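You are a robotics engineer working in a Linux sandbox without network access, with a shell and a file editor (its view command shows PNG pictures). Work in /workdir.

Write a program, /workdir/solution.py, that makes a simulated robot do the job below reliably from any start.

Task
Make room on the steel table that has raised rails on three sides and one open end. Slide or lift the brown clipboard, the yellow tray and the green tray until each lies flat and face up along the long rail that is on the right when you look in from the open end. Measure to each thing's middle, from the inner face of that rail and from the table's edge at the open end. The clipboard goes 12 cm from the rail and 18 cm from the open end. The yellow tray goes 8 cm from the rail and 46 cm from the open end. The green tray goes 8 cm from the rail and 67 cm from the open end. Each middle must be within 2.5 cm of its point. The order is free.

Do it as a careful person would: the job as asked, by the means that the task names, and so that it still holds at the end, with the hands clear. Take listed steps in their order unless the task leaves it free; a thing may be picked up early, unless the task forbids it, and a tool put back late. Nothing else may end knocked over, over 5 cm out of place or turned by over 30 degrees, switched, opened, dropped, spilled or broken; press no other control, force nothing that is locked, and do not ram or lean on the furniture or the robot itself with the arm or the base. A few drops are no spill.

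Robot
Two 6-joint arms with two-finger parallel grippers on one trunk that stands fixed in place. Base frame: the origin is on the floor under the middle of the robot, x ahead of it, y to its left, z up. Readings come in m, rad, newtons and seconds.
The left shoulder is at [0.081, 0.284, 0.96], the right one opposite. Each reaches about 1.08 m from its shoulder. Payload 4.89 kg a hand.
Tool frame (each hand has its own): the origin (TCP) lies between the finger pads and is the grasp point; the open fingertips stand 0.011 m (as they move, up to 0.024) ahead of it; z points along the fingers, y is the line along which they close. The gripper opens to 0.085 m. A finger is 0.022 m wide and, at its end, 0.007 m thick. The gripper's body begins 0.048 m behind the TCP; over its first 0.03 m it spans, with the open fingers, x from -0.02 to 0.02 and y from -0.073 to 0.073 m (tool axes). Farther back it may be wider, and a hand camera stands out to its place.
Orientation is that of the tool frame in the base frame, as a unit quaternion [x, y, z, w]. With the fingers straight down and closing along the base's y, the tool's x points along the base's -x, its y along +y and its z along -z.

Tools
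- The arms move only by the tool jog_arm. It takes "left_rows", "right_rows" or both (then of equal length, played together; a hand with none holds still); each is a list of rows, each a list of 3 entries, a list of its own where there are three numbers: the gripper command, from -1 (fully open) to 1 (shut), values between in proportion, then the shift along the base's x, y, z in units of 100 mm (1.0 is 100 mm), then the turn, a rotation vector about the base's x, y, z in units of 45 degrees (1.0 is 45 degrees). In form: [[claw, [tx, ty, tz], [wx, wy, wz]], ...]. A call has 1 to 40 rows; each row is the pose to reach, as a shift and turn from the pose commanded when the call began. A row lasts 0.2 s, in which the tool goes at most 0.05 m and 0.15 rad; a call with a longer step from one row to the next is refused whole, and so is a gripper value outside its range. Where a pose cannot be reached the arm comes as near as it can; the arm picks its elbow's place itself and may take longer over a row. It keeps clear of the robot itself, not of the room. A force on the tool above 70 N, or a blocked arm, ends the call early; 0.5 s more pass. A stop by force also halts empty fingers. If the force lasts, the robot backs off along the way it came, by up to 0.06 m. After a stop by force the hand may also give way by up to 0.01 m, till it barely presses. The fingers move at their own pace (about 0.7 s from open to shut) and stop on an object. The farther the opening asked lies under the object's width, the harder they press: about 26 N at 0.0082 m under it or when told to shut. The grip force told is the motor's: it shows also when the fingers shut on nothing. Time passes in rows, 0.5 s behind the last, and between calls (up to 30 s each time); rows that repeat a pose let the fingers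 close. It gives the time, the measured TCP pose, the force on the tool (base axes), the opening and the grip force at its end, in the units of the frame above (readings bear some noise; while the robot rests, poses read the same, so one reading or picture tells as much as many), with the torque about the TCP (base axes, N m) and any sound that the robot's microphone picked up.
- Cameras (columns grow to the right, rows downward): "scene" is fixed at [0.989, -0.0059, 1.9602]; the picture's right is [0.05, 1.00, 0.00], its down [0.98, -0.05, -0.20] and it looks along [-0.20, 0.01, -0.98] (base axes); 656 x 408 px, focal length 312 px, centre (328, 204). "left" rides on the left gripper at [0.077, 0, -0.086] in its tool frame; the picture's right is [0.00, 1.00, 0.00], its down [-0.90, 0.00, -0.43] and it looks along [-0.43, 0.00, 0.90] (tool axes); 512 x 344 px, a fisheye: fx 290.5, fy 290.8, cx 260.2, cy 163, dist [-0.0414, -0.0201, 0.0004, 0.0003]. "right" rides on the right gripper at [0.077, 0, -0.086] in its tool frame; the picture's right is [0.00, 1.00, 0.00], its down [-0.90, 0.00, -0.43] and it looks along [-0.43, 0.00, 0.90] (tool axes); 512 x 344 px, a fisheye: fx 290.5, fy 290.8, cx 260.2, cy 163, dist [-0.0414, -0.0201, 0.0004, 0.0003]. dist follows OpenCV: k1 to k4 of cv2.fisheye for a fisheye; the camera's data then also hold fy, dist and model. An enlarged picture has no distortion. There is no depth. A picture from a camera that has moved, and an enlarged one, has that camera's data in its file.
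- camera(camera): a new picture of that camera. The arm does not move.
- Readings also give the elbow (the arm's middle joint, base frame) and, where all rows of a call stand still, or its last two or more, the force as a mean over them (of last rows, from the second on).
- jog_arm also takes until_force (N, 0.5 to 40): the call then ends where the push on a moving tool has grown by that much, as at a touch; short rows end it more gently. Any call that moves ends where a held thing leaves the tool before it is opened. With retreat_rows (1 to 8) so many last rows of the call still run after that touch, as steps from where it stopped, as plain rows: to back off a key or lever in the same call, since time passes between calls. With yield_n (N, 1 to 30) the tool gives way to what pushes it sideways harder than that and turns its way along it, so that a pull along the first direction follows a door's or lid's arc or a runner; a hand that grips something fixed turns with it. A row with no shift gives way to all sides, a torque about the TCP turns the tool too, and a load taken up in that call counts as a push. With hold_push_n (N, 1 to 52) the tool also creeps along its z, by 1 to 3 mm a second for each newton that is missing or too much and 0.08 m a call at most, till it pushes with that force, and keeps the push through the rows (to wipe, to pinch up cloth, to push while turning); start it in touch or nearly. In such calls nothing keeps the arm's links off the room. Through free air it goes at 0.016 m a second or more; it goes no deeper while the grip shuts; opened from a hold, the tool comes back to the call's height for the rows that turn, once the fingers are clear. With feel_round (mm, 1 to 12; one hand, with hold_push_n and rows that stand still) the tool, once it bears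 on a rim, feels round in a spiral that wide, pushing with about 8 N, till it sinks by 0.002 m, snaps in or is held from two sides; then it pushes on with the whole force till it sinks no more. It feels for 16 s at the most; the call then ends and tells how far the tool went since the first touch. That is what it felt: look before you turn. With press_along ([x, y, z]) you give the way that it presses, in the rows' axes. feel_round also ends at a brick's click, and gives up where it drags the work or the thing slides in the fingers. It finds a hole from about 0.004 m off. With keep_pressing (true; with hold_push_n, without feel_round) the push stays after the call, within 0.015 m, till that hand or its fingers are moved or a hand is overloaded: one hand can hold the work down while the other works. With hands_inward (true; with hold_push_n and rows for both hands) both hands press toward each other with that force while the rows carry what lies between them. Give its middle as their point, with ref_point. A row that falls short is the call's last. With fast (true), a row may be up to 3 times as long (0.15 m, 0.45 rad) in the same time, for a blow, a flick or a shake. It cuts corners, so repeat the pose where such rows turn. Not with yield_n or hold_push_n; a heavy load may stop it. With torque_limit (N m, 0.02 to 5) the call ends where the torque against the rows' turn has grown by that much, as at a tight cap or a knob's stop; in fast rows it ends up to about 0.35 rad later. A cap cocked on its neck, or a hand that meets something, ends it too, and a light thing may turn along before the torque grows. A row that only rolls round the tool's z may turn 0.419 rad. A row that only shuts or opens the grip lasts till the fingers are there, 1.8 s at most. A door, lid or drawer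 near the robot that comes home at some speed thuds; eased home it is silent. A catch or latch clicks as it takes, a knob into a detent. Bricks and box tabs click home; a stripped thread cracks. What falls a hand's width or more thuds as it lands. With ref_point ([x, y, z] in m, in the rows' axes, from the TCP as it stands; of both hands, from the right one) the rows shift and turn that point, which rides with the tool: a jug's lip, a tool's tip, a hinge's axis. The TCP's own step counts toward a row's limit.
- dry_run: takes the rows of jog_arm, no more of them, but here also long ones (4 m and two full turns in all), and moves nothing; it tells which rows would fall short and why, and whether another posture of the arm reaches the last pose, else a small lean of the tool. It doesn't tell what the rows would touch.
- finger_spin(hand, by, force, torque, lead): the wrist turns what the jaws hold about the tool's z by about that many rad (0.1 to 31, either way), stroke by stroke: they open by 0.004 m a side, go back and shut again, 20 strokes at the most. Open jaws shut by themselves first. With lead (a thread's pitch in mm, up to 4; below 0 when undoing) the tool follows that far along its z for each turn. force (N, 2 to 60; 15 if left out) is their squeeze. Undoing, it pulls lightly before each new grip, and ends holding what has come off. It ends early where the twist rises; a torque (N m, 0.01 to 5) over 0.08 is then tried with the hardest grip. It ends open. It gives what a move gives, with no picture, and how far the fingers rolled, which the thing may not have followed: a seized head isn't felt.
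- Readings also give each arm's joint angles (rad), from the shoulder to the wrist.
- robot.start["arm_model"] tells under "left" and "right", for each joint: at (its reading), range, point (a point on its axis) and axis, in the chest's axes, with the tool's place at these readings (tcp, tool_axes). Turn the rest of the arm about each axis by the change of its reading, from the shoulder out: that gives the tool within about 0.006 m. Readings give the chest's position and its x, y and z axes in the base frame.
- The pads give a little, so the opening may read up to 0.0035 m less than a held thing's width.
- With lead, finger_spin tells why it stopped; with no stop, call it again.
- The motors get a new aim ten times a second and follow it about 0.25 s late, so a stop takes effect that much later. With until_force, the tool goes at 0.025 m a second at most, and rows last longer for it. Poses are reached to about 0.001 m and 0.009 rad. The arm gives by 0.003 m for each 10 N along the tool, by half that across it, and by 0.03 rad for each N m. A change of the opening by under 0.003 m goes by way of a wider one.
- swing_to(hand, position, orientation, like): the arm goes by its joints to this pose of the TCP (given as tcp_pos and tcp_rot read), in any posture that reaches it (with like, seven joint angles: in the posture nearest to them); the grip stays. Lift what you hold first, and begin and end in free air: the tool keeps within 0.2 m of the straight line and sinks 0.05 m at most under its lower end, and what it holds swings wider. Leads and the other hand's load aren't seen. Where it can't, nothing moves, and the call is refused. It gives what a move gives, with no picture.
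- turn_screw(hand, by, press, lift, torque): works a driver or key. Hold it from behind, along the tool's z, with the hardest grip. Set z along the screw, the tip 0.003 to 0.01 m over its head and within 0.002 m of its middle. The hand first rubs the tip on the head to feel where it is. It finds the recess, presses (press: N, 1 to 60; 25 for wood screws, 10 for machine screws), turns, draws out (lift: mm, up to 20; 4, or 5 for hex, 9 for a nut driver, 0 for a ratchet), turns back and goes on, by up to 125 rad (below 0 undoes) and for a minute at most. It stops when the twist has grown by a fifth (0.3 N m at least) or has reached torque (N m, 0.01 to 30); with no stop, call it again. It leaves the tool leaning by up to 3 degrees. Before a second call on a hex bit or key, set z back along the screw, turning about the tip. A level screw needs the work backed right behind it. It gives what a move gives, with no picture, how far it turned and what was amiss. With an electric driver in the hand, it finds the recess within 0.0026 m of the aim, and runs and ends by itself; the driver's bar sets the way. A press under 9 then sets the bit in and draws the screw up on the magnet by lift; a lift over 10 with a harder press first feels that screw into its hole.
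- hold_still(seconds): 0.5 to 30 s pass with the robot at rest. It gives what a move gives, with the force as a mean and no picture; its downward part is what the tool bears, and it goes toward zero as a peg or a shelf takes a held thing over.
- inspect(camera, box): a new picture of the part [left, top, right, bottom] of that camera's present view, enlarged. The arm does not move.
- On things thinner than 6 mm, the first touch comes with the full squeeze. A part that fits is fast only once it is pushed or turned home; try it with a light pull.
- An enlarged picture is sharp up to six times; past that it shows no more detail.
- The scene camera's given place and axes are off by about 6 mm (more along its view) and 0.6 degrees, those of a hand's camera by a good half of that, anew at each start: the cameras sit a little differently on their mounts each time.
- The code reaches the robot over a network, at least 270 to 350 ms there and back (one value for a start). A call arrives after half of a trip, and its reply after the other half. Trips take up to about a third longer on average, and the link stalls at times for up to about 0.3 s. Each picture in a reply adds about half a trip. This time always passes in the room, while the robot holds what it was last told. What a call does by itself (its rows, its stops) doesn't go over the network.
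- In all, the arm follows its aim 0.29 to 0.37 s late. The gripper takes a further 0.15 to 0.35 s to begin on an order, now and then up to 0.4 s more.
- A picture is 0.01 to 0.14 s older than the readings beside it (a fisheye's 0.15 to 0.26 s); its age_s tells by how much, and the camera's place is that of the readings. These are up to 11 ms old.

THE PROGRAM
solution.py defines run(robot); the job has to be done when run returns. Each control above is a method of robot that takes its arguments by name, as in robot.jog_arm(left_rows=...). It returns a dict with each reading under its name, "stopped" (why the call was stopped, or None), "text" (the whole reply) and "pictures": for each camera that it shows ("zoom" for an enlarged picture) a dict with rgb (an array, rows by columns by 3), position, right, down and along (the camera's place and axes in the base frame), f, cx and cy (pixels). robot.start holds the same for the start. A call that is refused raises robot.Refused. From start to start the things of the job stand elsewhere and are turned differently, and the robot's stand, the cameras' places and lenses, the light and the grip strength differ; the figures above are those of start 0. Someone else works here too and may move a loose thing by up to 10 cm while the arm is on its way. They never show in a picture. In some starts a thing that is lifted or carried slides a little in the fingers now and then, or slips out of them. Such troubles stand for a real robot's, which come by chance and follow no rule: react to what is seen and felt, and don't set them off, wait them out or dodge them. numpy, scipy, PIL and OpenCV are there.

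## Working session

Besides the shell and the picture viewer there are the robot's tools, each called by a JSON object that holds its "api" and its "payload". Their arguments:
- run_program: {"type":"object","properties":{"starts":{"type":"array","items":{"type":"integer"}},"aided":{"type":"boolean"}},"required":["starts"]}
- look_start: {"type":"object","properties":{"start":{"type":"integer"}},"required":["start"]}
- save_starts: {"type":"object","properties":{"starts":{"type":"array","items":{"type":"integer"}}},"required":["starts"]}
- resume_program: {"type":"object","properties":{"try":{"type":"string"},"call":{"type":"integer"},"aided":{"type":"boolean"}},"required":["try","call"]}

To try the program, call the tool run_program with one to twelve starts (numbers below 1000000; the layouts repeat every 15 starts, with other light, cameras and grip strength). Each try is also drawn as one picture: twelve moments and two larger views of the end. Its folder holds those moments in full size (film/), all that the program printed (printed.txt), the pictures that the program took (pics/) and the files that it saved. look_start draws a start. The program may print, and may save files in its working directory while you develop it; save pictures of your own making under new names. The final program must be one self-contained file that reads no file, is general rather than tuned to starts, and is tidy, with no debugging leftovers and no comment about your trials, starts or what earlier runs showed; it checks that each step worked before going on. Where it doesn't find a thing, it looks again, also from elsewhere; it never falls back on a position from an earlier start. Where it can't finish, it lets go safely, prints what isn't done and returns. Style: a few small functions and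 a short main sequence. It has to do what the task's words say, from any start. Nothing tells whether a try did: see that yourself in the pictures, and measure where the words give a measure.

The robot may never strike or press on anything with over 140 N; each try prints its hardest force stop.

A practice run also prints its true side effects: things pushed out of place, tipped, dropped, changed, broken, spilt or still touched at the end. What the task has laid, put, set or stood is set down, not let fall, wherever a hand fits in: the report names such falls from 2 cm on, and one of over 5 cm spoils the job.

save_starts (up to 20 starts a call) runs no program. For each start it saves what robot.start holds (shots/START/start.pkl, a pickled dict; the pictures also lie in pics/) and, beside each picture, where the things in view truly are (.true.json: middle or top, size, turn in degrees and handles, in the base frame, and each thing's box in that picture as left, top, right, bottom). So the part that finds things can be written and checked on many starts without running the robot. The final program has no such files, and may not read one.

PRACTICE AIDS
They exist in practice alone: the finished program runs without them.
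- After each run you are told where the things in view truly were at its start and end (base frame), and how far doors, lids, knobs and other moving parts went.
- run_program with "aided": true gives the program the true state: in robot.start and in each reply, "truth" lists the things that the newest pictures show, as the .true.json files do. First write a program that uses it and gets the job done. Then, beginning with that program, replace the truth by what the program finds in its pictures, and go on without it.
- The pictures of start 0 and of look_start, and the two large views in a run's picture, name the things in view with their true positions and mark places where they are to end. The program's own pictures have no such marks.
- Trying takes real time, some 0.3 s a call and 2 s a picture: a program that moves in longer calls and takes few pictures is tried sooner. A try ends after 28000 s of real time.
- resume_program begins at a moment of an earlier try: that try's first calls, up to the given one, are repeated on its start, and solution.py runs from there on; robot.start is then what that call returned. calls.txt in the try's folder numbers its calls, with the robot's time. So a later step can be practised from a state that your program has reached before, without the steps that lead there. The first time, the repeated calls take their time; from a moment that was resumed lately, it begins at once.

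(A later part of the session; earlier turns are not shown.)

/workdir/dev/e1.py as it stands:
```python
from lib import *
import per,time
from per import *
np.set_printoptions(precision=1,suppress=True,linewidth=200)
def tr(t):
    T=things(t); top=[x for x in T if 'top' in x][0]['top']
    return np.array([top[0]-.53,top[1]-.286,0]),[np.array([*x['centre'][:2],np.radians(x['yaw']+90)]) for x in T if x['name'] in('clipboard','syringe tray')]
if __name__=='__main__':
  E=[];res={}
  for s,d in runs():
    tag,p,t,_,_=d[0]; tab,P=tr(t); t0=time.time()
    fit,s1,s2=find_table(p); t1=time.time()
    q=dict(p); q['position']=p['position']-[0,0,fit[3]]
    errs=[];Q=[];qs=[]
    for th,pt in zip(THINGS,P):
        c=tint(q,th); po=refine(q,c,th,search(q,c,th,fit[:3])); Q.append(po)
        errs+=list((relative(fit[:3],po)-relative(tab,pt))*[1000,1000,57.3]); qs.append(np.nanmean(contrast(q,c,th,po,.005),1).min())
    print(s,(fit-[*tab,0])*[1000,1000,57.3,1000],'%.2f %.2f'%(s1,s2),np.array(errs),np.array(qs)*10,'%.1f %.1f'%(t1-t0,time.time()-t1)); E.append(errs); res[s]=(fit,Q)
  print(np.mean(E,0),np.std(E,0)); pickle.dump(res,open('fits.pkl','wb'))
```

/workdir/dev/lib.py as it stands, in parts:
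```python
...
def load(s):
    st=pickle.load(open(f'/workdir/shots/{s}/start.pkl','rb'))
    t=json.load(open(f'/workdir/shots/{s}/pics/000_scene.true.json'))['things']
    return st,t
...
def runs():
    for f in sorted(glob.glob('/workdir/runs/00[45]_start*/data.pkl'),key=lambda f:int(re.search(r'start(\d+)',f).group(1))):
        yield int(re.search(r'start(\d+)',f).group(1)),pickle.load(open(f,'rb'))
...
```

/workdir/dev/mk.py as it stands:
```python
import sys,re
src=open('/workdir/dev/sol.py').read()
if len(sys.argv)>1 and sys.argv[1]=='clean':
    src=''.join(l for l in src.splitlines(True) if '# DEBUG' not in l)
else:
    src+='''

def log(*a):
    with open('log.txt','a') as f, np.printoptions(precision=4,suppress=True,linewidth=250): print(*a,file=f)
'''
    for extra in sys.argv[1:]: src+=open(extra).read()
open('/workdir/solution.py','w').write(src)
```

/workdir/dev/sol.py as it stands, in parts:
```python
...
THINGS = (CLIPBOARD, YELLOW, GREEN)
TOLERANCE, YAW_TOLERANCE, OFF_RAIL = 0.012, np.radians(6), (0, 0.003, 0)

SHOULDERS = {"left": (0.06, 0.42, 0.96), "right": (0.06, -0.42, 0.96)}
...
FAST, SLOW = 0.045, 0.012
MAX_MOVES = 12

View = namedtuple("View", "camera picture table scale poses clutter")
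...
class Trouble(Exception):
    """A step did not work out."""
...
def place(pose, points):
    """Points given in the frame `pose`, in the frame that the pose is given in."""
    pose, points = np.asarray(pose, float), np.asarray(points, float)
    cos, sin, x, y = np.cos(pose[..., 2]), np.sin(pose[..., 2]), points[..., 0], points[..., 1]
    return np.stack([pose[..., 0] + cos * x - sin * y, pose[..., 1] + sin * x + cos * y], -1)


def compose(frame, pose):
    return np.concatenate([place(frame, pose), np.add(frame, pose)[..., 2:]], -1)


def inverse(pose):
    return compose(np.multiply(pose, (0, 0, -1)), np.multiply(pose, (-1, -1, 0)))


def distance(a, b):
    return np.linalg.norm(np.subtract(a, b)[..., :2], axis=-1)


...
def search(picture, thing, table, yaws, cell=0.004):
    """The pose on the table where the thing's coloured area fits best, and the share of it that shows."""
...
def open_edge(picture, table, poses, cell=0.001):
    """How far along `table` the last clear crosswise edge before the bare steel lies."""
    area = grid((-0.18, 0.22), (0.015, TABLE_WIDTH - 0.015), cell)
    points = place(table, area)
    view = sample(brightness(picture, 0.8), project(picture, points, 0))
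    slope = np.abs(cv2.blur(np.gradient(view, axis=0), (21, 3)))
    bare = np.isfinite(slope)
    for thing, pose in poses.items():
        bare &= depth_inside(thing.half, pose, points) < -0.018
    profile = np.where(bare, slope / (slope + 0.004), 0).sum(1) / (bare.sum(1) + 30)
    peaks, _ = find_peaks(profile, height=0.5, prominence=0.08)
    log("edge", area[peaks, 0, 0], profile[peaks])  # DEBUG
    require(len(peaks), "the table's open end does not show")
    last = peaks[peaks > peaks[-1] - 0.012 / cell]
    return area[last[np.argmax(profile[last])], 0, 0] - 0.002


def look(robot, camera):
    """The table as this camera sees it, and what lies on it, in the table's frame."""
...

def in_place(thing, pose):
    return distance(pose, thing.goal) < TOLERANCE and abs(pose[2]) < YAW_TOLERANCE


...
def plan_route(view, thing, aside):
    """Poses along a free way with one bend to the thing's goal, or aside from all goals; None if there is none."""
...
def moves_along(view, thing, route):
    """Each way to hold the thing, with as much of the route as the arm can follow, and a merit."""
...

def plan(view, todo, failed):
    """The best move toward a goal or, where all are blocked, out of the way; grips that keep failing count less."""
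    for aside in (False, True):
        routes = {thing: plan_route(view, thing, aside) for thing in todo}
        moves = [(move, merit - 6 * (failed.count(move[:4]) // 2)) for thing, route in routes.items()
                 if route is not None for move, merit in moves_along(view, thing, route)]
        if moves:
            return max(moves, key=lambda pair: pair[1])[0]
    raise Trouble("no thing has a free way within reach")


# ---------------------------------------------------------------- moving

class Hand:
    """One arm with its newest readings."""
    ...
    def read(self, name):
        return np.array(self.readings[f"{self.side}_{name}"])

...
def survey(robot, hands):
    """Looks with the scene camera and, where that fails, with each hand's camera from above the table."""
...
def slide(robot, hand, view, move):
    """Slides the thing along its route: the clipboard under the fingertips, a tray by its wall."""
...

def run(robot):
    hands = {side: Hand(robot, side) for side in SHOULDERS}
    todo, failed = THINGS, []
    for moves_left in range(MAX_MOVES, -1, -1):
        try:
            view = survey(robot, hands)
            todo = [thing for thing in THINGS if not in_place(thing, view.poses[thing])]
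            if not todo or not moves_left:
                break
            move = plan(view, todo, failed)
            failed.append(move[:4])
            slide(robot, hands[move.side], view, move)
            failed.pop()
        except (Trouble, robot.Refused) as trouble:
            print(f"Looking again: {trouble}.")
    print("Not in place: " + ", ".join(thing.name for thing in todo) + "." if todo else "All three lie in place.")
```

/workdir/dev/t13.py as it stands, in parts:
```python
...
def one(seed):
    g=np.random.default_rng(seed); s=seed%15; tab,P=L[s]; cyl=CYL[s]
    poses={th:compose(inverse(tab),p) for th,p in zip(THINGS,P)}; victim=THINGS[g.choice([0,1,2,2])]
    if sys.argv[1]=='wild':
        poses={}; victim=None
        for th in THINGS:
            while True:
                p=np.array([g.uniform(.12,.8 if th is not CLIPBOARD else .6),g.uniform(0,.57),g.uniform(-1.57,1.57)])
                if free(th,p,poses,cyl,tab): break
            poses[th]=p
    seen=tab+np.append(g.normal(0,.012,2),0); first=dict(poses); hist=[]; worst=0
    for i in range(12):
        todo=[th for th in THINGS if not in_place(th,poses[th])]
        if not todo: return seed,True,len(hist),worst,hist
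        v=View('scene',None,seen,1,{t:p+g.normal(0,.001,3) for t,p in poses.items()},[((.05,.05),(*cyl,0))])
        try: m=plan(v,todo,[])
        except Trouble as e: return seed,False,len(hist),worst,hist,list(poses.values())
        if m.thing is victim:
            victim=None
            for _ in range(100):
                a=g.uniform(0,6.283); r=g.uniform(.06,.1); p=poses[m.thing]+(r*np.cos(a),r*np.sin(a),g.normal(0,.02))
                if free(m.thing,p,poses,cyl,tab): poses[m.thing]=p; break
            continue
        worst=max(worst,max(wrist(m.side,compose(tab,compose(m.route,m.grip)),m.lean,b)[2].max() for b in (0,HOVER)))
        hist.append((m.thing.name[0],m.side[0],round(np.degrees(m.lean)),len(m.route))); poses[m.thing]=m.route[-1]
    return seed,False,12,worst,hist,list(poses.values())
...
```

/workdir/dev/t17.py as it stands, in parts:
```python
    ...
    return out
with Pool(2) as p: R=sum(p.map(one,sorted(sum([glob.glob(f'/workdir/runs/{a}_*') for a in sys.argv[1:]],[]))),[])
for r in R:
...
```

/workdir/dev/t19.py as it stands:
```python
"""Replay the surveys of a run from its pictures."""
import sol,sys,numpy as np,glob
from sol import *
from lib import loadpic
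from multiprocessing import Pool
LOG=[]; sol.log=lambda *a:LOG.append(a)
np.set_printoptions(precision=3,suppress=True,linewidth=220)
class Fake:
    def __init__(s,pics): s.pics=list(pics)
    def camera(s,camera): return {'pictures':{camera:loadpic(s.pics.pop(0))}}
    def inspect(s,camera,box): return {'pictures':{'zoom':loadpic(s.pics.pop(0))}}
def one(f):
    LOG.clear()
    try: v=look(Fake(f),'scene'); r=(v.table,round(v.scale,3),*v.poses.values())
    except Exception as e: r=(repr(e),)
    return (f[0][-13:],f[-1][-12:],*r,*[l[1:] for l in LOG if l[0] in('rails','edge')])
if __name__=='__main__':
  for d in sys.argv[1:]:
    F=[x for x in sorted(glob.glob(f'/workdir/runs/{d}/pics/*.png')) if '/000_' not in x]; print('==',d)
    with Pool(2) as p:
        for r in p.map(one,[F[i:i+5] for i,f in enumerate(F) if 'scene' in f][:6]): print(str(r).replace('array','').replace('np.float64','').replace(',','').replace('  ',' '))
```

View /workdir/pics/z.png

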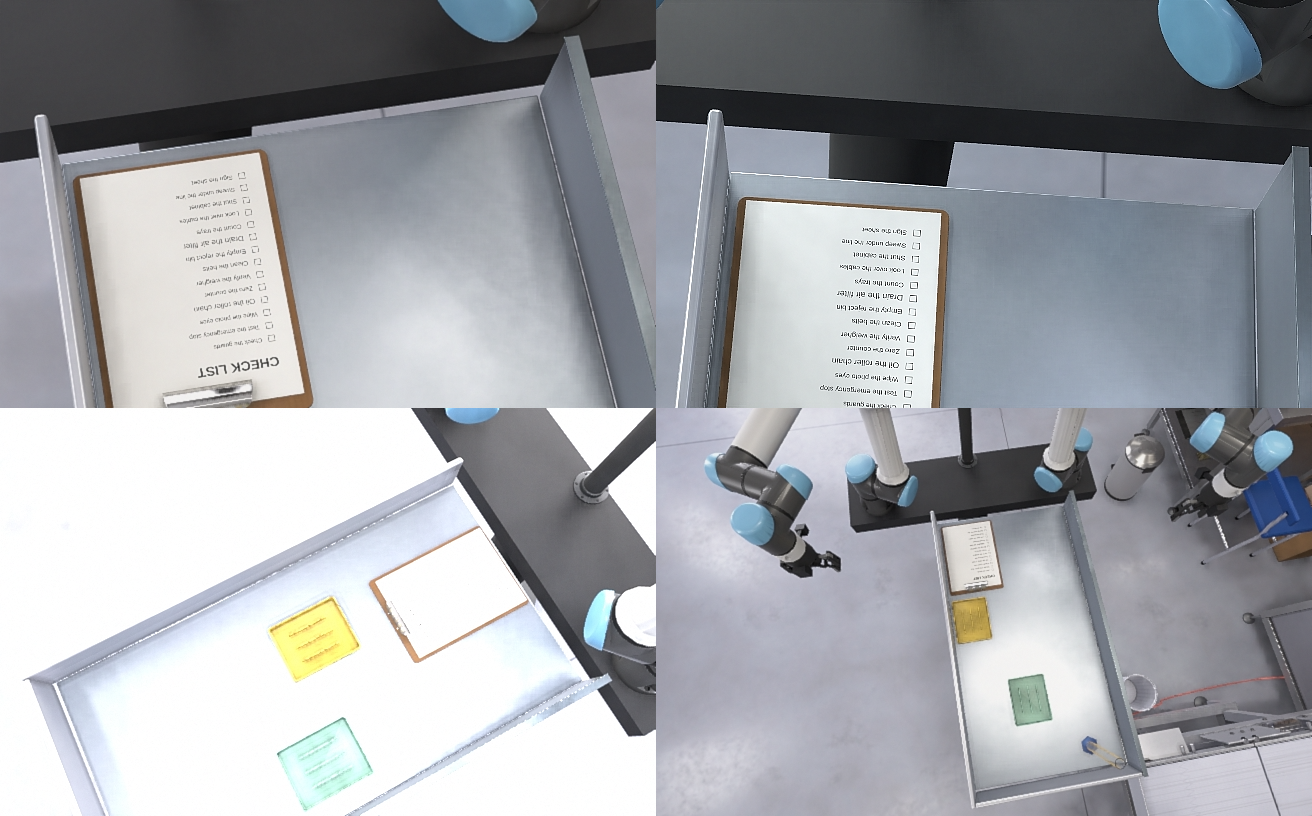

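```bash
cd /workdir/dev; python3 - <<'E'
s=open('sol.py').read()
def rep(a,b):
    global s
    assert s.count(a)==1,a
    s=s.replace(a,b)
rep('''    return area[last[np.argmax(profile[last])], 0, 0] - 0.002
''','''    return area[last[profile[last] > 0.8 * profile[last].max()][-1], 0, 0] - 0.002
''')
rep('''TOLERANCE, YAW_TOLERANCE, OFF_RAIL = 0.012, np.radians(6), (0, 0.003, 0)
''','''# One round of looking and moving for each tolerance; it widens so that measuring noise is not chased.
TOLERANCES, YAW_TOLERANCE, OFF_RAIL = np.linspace(0.010, 0.018, 13), np.radians(6), (0, 0.003, 0)
''')
rep('MAX_MOVES = 12\n','')
rep('''def in_place(thing, pose):
    return distance(pose, thing.goal) < TOLERANCE and abs(pose[2]) < YAW_TOLERANCE
''','''def misplaced(view, tolerance):
    return [thing for thing, pose in view.poses.items()
            if distance(pose, thing.goal) > tolerance or abs(pose[2]) > YAW_TOLERANCE]
''')
a=s.index('def plan(view'); b=s.index('# ---------------------------------------------------------------- moving')
s=s[:a]+'''def repeats(move, tried):
    """How often the move's thing, and its very grip, have been tried twice over."""
    return sum(old.thing is move.thing for old in tried) // 2 + sum(old[:4] == move[:4] for old in tried) // 2


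def plan(view, todo, tried):
    """The best move toward a goal or, where all are blocked, out of the way."""
    for aside in (False, True):
        routes = {thing: plan_route(view, thing, aside) for thing in todo}
        moves = [(move, merit - 6 * repeats(move, tried)) for thing, route in routes.items() if route is not None
                 for move, merit in moves_along(view, thing, route)]
        if moves:
            return max(moves, key=lambda pair: pair[1])[0]
    raise Trouble("no thing has a free way within reach")


'''+s[b:]
a=s.index('def run(robot)')
s=s[:a]+'''def run(robot):
    hands = {side: Hand(robot, side) for side in SHOULDERS}
    todo, tried = THINGS, []
    for tolerance in TOLERANCES:
        try:
            view = survey(robot, hands)
            todo = misplaced(view, tolerance)
            if not todo or tolerance == TOLERANCES[-1]:
                break
            move = plan(view, todo, tried)
            tried.append(move)
            slide(robot, hands[move.side], view, move)
        except (Trouble, robot.Refused) as trouble:
            print(f"Looking again: {trouble}.")
    print("Not in place: " + ", ".join(thing.name for thing in todo) + "." if todo else "All three lie in place.")
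'''
open('sol.py','w').write(s)
t=open('t13.py').read()
t=t.replace("todo=[th for th in THINGS if not in_place(th,poses[th])]","todo=misplaced(View('',0,0,1,poses,[]),.012)").replace("plan(v,todo,[])","plan(v,todo,tried); tried.append(m)").replace("hist=[];","hist=[]; tried=[];")
open('t13.py','w').write(t)
E
cat > t20.py <<'E'
"""Edge and pose errors over first and last surveys of whole runs."""
from t19 import *
import re
from e1 import tr
from lib import load
L=[tr(load(s)[1]) for s in range(15)]
def job(d):
    s=int(re.search(r'start(\d+)',d).group(1)); F=[x for x in sorted(glob.glob(d+'/pics/*.png')) if '/000_' not in x]
    I=[i for i,f in enumerate(F) if 'scene' in f and len(F[i+1:i+5])==4 and all('zoom' in g for g in F[i+1:i+5])]
    if not I: return None
    out=[]
    for i in (I[0],I[-1]):
        LOG.clear()
        try: v=look(Fake(F[i:i+5]),'scene')
        except Trouble: return None
        out.append((v,[l for l in LOG if l[0]=='edge'][0]))
    tab,P=L[s%15]; v=out[0][0]
    E=np.array([(v.poses[th]-compose(inverse(tab),p))*1000 for th,p in zip(THINGS,P)])[:,:2].T.ravel()
    return d[14:],E,(out[1][0].table-v.table)[:2]*1000,[(np.round((e[1]-e[1][-1])*1000)[-3:],e[2][-3:].round(2)) for _,e in out]
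np.set_printoptions(precision=2,suppress=True,linewidth=220)
with Pool(2) as p: R=[r for r in p.map(job,sorted(sum([glob.glob(f'/workdir/runs/{a}_*') for a in sys.argv[1:]],[]))) if r]
for r in R:
    if np.abs(r[1]).max()>5.5 or np.abs(r[2]).max()>3 or any(len(e[0])>1 and e[0][-2]>-20 for e in r[3]): print(r[0],r[1].round(0),r[2].round(0),str(r[3]).replace('array','').replace(' ',''))
E=np.array([r[1] for r in R]); print(len(E),E.mean(0),E.std(0),np.abs(E).max(0))
E
time python3 t20.py 015 016 020 021
```

```text
015_start210 [-4. -6. -7.  0.  1.  1.] [-0.  0.] [(([-154.,-104.,0.]),([0.91,0.91,0.83])),(([-154.,-104.,0.]),([0.91,0.91,0.83]))]
015_start212 [-3. -6. -6. -1. -0. -1.] [0. 0.] [(([-103.,-60.,0.]),([0.92,0.91,0.84])),(([-103.,-59.,0.]),([0.92,0.91,0.88]))]
015_start214 [ 2.  1.  1. -1. -0. -0.] [ 5. -1.] [(([-10.,-5.,0.]),([0.87,0.81,0.64])),(([-10.,-5.,0.]),([0.9,0.77,0.76]))]
015_start217 [-0.  1. -1. -2. -1. -0.] [0. 3.] [(([-48.,-17.,0.]),([0.83,0.89,0.78])),(([-49.,-17.,0.]),([0.81,0.88,0.79]))]
015_start218 [ 1.  6. 10.  6.  4.  9.] [-0.  0.] [(([-65.,-2.,0.]),([0.9,0.71,0.73])),(([-69.,-4.,0.]),([0.9,0.8,0.55]))]
015_start219 [-3. -5. -6. -1.  0.  0.] [0. 2.] [(([-19.,-5.,0.]),([0.92,0.89,0.63])),(([-20.,-6.,0.]),([0.92,0.89,0.6]))]
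015_start220 [-3. -1. -1.  0. -0.  1.] [ 1. -1.] [(([-21.,-5.,0.]),([0.85,0.84,0.62])),(([-22.,-16.,0.]),([0.65,0.92,0.81]))]
015_start221 [3. 3. 5. 4. 2. 2.] [3. 1.] [(([-107.,-56.,0.]),([0.91,0.9,0.73])),(([-59.,-7.,0.]),([0.9,0.57,0.63]))]
016_start210 [-4. -6. -8. -0.  1.  1.] [0. 0.] [(([-154.,-104.,0.]),([0.91,0.91,0.84])),(([-154.,-104.,0.]),([0.91,0.91,0.84]))]
016_start212 [-3. -6. -6. -1. -0. -1.] [ 0. -0.] [(([-103.,-60.,0.]),([0.92,0.91,0.84])),(([-103.,-59.,0.]),([0.92,0.91,0.87]))]
016_start217 [ 0.  1. -1. -2. -1. -0.] [-1.  3.] [(([-48.,-17.,0.]),([0.82,0.89,0.77])),(([-48.,-16.,0.]),([0.81,0.88,0.77]))]
016_start224 [-2.  1.  1. -1. -0.  1.] [-0. -1.] [(([-21.,-4.,0.]),([0.9,0.79,0.79])),(([-51.,-21.,0.]),([0.88,0.9,0.81]))]
016_start228 [ 1.  1.  1. -2. -2. -2.] [-0.  4.] [(([-69.,-4.,0.]),([0.91,0.53,0.88])),(([-69.,-4.,0.]),([0.91,0.54,0.87]))]
016_start239 [-1. -1. -2.  1.  1.  0.] [-1.  0.] [(([-14.,-7.,0.]),([0.89,0.85,0.6])),(([-12.,-7.,0.]),([0.92,0.9,0.59]))]
020_start300 [-2. -3. -3. -1. -1. -1.] [0. 4.] [(([-156.,-103.,0.]),([0.92,0.92,0.87])),(([-156.,-103.,0.]),([0.92,0.92,0.87]))]
020_start302 [-0.  6. 10.  6.  5.  9.] [-1. -0.] [(([-101.,-65.,0.]),([0.9,0.91,0.8])),(([-69.,-64.,0.]),([0.61,0.91,0.84]))]
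020_start304 [-0. -3. -3. -3. -2. -4.] [0. 0.] [(([-16.,-6.,0.]),([0.89,0.84,0.58])),(([-51.,-11.,0.]),([0.9,0.91,0.84]))]
020_start305 [-4. -7. -8.  1.  2.  1.] [-1.  2.] [(([-100.,-6.,0.]),([0.92,0.51,0.85])),(([-151.,-99.,0.]),([0.59,0.91,0.84]))]
020_start306 [-3. -1.  2.  5.  4.  8.] [-1.  1.] [(([-61.,-3.,0.]),([0.91,0.82,0.81])),(([-101.,-60.,0.]),([0.91,0.91,0.73]))]
020_start307 [-0.  2.  1. -3. -2. -1.] [ 3. -2.] [(([-49.,-17.,0.]),([0.85,0.9,0.82])),(([-26.,-20.,0.]),([0.58,0.9,0.76]))]
020_start309 [ 0.  1.  0. -2. -1. -1.] [-0. -1.] [(([-24.,-8.,0.]),([0.92,0.86,0.57])),(([-24.,-8.,0.]),([0.92,0.82,0.52]))]
020_start310 [-4. -4. -5. -1. -2. -3.] [-6.  6.] [(([-21.,-5.,0.]),([0.64,0.83,0.74])),(([-38.,-32.,0.]),([0.75,0.84,0.86]))]
021_start312 [-2. -5. -7. -2. -0. -2.] [-0.  3.] [(([-100.,-64.,0.]),([0.89,0.91,0.83])),(([-100.,-65.,0.]),([0.89,0.91,0.86]))]
021_start450002 [ 1.  3.  5. -1. -2. -1.] [ 3. -1.] [(([-80.,-47.,0.]),([0.85,0.58,0.86])),(([-83.,-49.,0.]),([0.84,0.53,0.89]))]
021_start450011 [-5. -7. -8. -1.  1.  0.] [-0.  3.] [(([-104.,-58.,0.]),([0.92,0.92,0.83])),(([-104.,-58.,0.]),([0.92,0.92,0.86]))]
021_start450014 [1. 2. 2. 2. 2. 3.] [ 0. -0.] [(([-28.,-8.,0.]),([0.91,0.8,0.56])),(([-29.,-9.,0.]),([0.91,0.84,0.57]))]
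021_start45009 [ 0.  2.  2. -1. -0.  0.] [-1. -1.] [(([-19.,-6.,0.]),([0.92,0.89,0.63])),(([-49.,-11.,0.]),([0.91,0.92,0.87]))]
47 [-1.01 -1.08 -1.37 -0.57 -0.06 -0.02] [1.84 3.12 4.01 2.22 1.76 2.65] [4.95 7.11 9.83 6.4  5.2  8.63]
real	5m14.699s
user	9m1.471s
sys	0m44.075s
```

```bash
cd /workdir/dev; python3 mk.py clean; awk 'length>120{print FILENAME": "FNR": "length}' ../solution.py; cp ../solution.py final_v2.py; md5sum ../solution.py
```

```text
ca8ee5f8b5f4c97d23a899c79893cc4f  ../solution.py
```

{"api": "run_program", "payload": {"starts": [45009,60004,60007,60009,60010,60014,75004,75007,75009,75010,75014,75003]}}

```text
start 45009: the program ran to its end; ended at 186 s after 56 calls; force stops 0; side effects: none; picture: runs/022_start45009/film.png
truly, at the start (base frame, m): clipboard middle [0.394, 0.162, 0.789], turned -90.0 degrees; collecting table top [0.73, 0.105, 0.78], turned -90.0 degrees; syringe tray middle [0.665, 0.031, 0.79], turned -90.0 degrees; syringe tray middle [1.0, 0.075, 0.79], turned -90.0 degrees
truly, at the end (base frame, m): clipboard middle [0.38, -0.056, 0.789], turned -90.0 degrees; collecting table top [0.73, 0.105, 0.78], turned -90.0 degrees; syringe tray middle [0.658, -0.097, 0.79], turned -90.0 degrees; syringe tray middle [0.869, -0.099, 0.79], turned -90.0 degrees
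All three lie in place.

start 60004: the program ran to its end; ended at 197 s after 56 calls; force stops 0; side effects: none; picture: runs/022_start60004/film.png
truly, at the start (base frame, m): clipboard middle [0.341, 0.048, 0.789], turned -90.0 degrees; collecting table top [0.73, 0.055, 0.78], turned -90.0 degrees; syringe tray middle [0.689, 0.012, 0.79], turned -90.0 degrees; syringe tray middle [0.777, 0.179, 0.79], turned -90.0 degrees
truly, at the end (base frame, m): clipboard middle [0.385, -0.106, 0.789], turned -89.0 degrees; collecting table top [0.73, 0.055, 0.78], turned -90.0 degrees; syringe tray middle [0.663, -0.149, 0.79], turned -90.0 degrees; syringe tray middle [0.874, -0.146, 0.79], turned -90.0 degrees
All three lie in place.

start 60007: the program ran to its end; ended at 186 s after 55 calls; force stops 0; side effects: none; picture: runs/022_start60007/film.png
truly, at the start (base frame, m): clipboard middle [0.418, 0.167, 0.789], turned -90.0 degrees; collecting table top [0.73, 0.155, 0.78], turned -90.0 degrees; syringe tray middle [0.68, 0.037, 0.79], turned -90.0 degrees; syringe tray middle [0.957, 0.16, 0.79], turned -90.0 degrees
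truly, at the end (base frame, m): clipboard middle [0.383, -0.009, 0.789], turned -91.0 degrees; collecting table top [0.73, 0.155, 0.78], turned -90.0 degrees; syringe tray middle [0.66, -0.05, 0.79], turned -90.0 degrees; syringe tray middle [0.868, -0.049, 0.79], turned -90.0 degrees
All three lie in place.

start 60009: the program ran to its end; ended at 234 s after 69 calls; force stops 0; side effects: none; picture: runs/022_start60009/film.png
truly, at the start (base frame, m): clipboard middle [0.394, 0.162, 0.789], turned -90.0 degrees; collecting table top [0.73, 0.105, 0.78], turned -90.0 degrees; syringe tray middle [0.665, 0.031, 0.79], turned -90.0 degrees; syringe tray middle [1.0, 0.075, 0.79], turned -90.0 degrees
truly, at the end (base frame, m): clipboard middle [0.38, -0.052, 0.789], turned -89.0 degrees; collecting table top [0.73, 0.105, 0.78], turned -90.0 degrees; syringe tray middle [0.659, -0.101, 0.79], turned -90.0 degrees; syringe tray middle [0.865, -0.101, 0.79], turned -90.0 degrees
Looking again: the clipboard has been moved.
All three lie in place.

start 60010: the program ran to its end; ended at 229 s after 69 calls; force stops 0; side effects: none; picture: runs/022_start60010/film.png
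truly, at the start (base frame, m): clipboard middle [0.363, 0.198, 0.789], turned -90.0 degrees; collecting table top [0.73, 0.105, 0.78], turned -90.0 degrees; syringe tray middle [0.681, 0.005, 0.79], turned -90.0 degrees; syringe tray middle [0.883, 0.198, 0.79], turned -90.0 degrees
truly, at the end (base frame, m): clipboard middle [0.381, -0.057, 0.789], turned -90.0 degrees; collecting table top [0.73, 0.105, 0.78], turned -90.0 degrees; syringe tray middle [0.659, -0.098, 0.79], turned -90.0 degrees; syringe tray middle [0.868, -0.1, 0.79], turned -90.0 degrees
Looking again: the clipboard has been moved.
All three lie in place.

start 60014: the program ran to its end; ended at 246 s after 73 calls; force stops 0; side effects: none; picture: runs/022_start60014/film.png
truly, at the start (base frame, m): clipboard middle [0.365, 0.062, 0.789], turned -90.0 degrees; collecting table top [0.73, 0.105, 0.78], turned -90.0 degrees; syringe tray middle [0.704, 0.013, 0.79], turned -90.0 degrees; syringe tray middle [0.813, 0.27, 0.79], turned -90.0 degrees
truly, at the end (base frame, m): clipboard middle [0.384, -0.056, 0.789], turned -90.0 degrees; collecting table top [0.73, 0.105, 0.78], turned -90.0 degrees; syringe tray middle [0.667, -0.099, 0.79], turned -90.0 degrees; syringe tray middle [0.877, -0.1, 0.79], turned -90.0 degrees
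All three lie in place.

start 75004: the program ran to its end; ended at 194 s after 56 calls; force stops 0; side effects: none; picture: runs/022_start75004/film.png
truly, at the start (base frame, m): clipboard middle [0.341, 0.048, 0.789], turned -90.0 degrees; collecting table top [0.73, 0.055, 0.78], turned -90.0 degrees; syringe tray middle [0.689, 0.012, 0.79], turned -90.0 degrees; syringe tray middle [0.777, 0.179, 0.79], turned -90.0 degrees
truly, at the end (base frame, m): clipboard middle [0.385, -0.105, 0.789], turned -90.0 degrees; collecting table top [0.73, 0.055, 0.78], turned -90.0 degrees; syringe tray middle [0.668, -0.148, 0.79], turned -90.0 degrees; syringe tray middle [0.877, -0.145, 0.79], turned -90.0 degrees
All three lie in place.

start 75007: the program ran to its end; ended at 229 s after 71 calls; force stops 0; side effects: none; picture: runs/022_start75007/film.png
truly, at the start (base frame, m): clipboard middle [0.418, 0.167, 0.789], turned -90.0 degrees; collecting table top [0.73, 0.155, 0.78], turned -90.0 degrees; syringe tray middle [0.68, 0.037, 0.79], turned -90.0 degrees; syringe tray middle [0.957, 0.16, 0.79], turned -90.0 degrees
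truly, at the end (base frame, m): clipboard middle [0.38, -0.013, 0.789], turned -89.0 degrees; collecting table top [0.73, 0.155, 0.78], turned -90.0 degrees; syringe tray middle [0.653, -0.053, 0.79], turned -90.0 degrees; syringe tray middle [0.861, -0.057, 0.79], turned -90.0 degrees
Looking again: the yellow tray's wall is not in the fingers.
All three lie in place.

start 75009: the program ran to its end; ended at 187 s after 56 calls; force stops 0; side effects: none; picture: runs/022_start75009/film.png
truly, at the start (base frame, m): clipboard middle [0.394, 0.162, 0.789], turned -90.0 degrees; collecting table top [0.73, 0.105, 0.78], turned -90.0 degrees; syringe tray middle [0.665, 0.031, 0.79], turned -90.0 degrees; syringe tray middle [1.0, 0.075, 0.79], turned -90.0 degrees
truly, at the end (base frame, m): clipboard middle [0.38, -0.056, 0.789], turned -90.0 degrees; collecting table top [0.73, 0.105, 0.78], turned -90.0 degrees; syringe tray middle [0.661, -0.096, 0.79], turned -90.0 degrees; syringe tray middle [0.866, -0.098, 0.79], turned -91.0 degrees
All three lie in place.

start 75010: the program ran to its end; ended at 187 s after 56 calls; force stops 0; side effects: none; picture: runs/022_start75010/film.png
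truly, at the start (base frame, m): clipboard middle [0.363, 0.198, 0.789], turned -90.0 degrees; collecting table top [0.73, 0.105, 0.78], turned -90.0 degrees; syringe tray middle [0.681, 0.005, 0.79], turned -90.0 degrees; syringe tray middle [0.883, 0.198, 0.79], turned -90.0 degrees
truly, at the end (base frame, m): clipboard middle [0.385, -0.055, 0.789], turned -90.0 degrees; collecting table top [0.73, 0.105, 0.78], turned -90.0 degrees; syringe tray middle [0.662, -0.096, 0.79], turned -90.0 degrees; syringe tray middle [0.872, -0.096, 0.79], turned -90.0 degrees
All three lie in place.

start 75014: the program ran to its end; ended at 244 s after 73 calls; force stops 0; side effects: none; picture: runs/022_start75014/film.png
truly, at the start (base frame, m): clipboard middle [0.365, 0.062, 0.789], turned -90.0 degrees; collecting table top [0.73, 0.105, 0.78], turned -90.0 degrees; syringe tray middle [0.704, 0.013, 0.79], turned -90.0 degrees; syringe tray middle [0.813, 0.27, 0.79], turned -90.0 degrees
truly, at the end (base frame, m): clipboard middle [0.382, -0.055, 0.789], turned -90.0 degrees; collecting table top [0.73, 0.105, 0.78], turned -90.0 degrees; syringe tray middle [0.664, -0.096, 0.79], turned -90.0 degrees; syringe tray middle [0.871, -0.097, 0.79], turned -90.0 degrees
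All three lie in place.

start 75003: the program ran to its end; ended at 238 s after 69 calls; force stops 0; side effects: none; picture: runs/022_start75003/film.png
truly, at the start (base frame, m): clipboard middle [0.452, 0.144, 0.789], turned -90.0 degrees; collecting table top [0.78, 0.055, 0.78], turned -90.0 degrees; syringe tray middle [0.782, -0.021, 0.79], turned -90.0 degrees; syringe tray middle [1.042, 0.042, 0.79], turned -90.0 degrees
truly, at the end (base frame, m): clipboard middle [0.43, -0.104, 0.789], turned -90.0 degrees; collecting table top [0.78, 0.055, 0.78], turned -90.0 degrees; syringe tray middle [0.708, -0.146, 0.79], turned -90.0 degrees; syringe tray middle [0.918, -0.148, 0.79], turned -90.0 degrees
Looking again: the clipboard has been moved.
All three lie in place.
```

```bash
cd /workdir; md5sum solution.py dev/final_v2.py; wc -l solution.py; ls
```

```text
ca8ee5f8b5f4c97d23a899c79893cc4f  solution.py
ca8ee5f8b5f4c97d23a899c79893cc4f  dev/final_v2.py
487 solution.py
dev
pics
runs
shots
show.py
solution.py
start0
```

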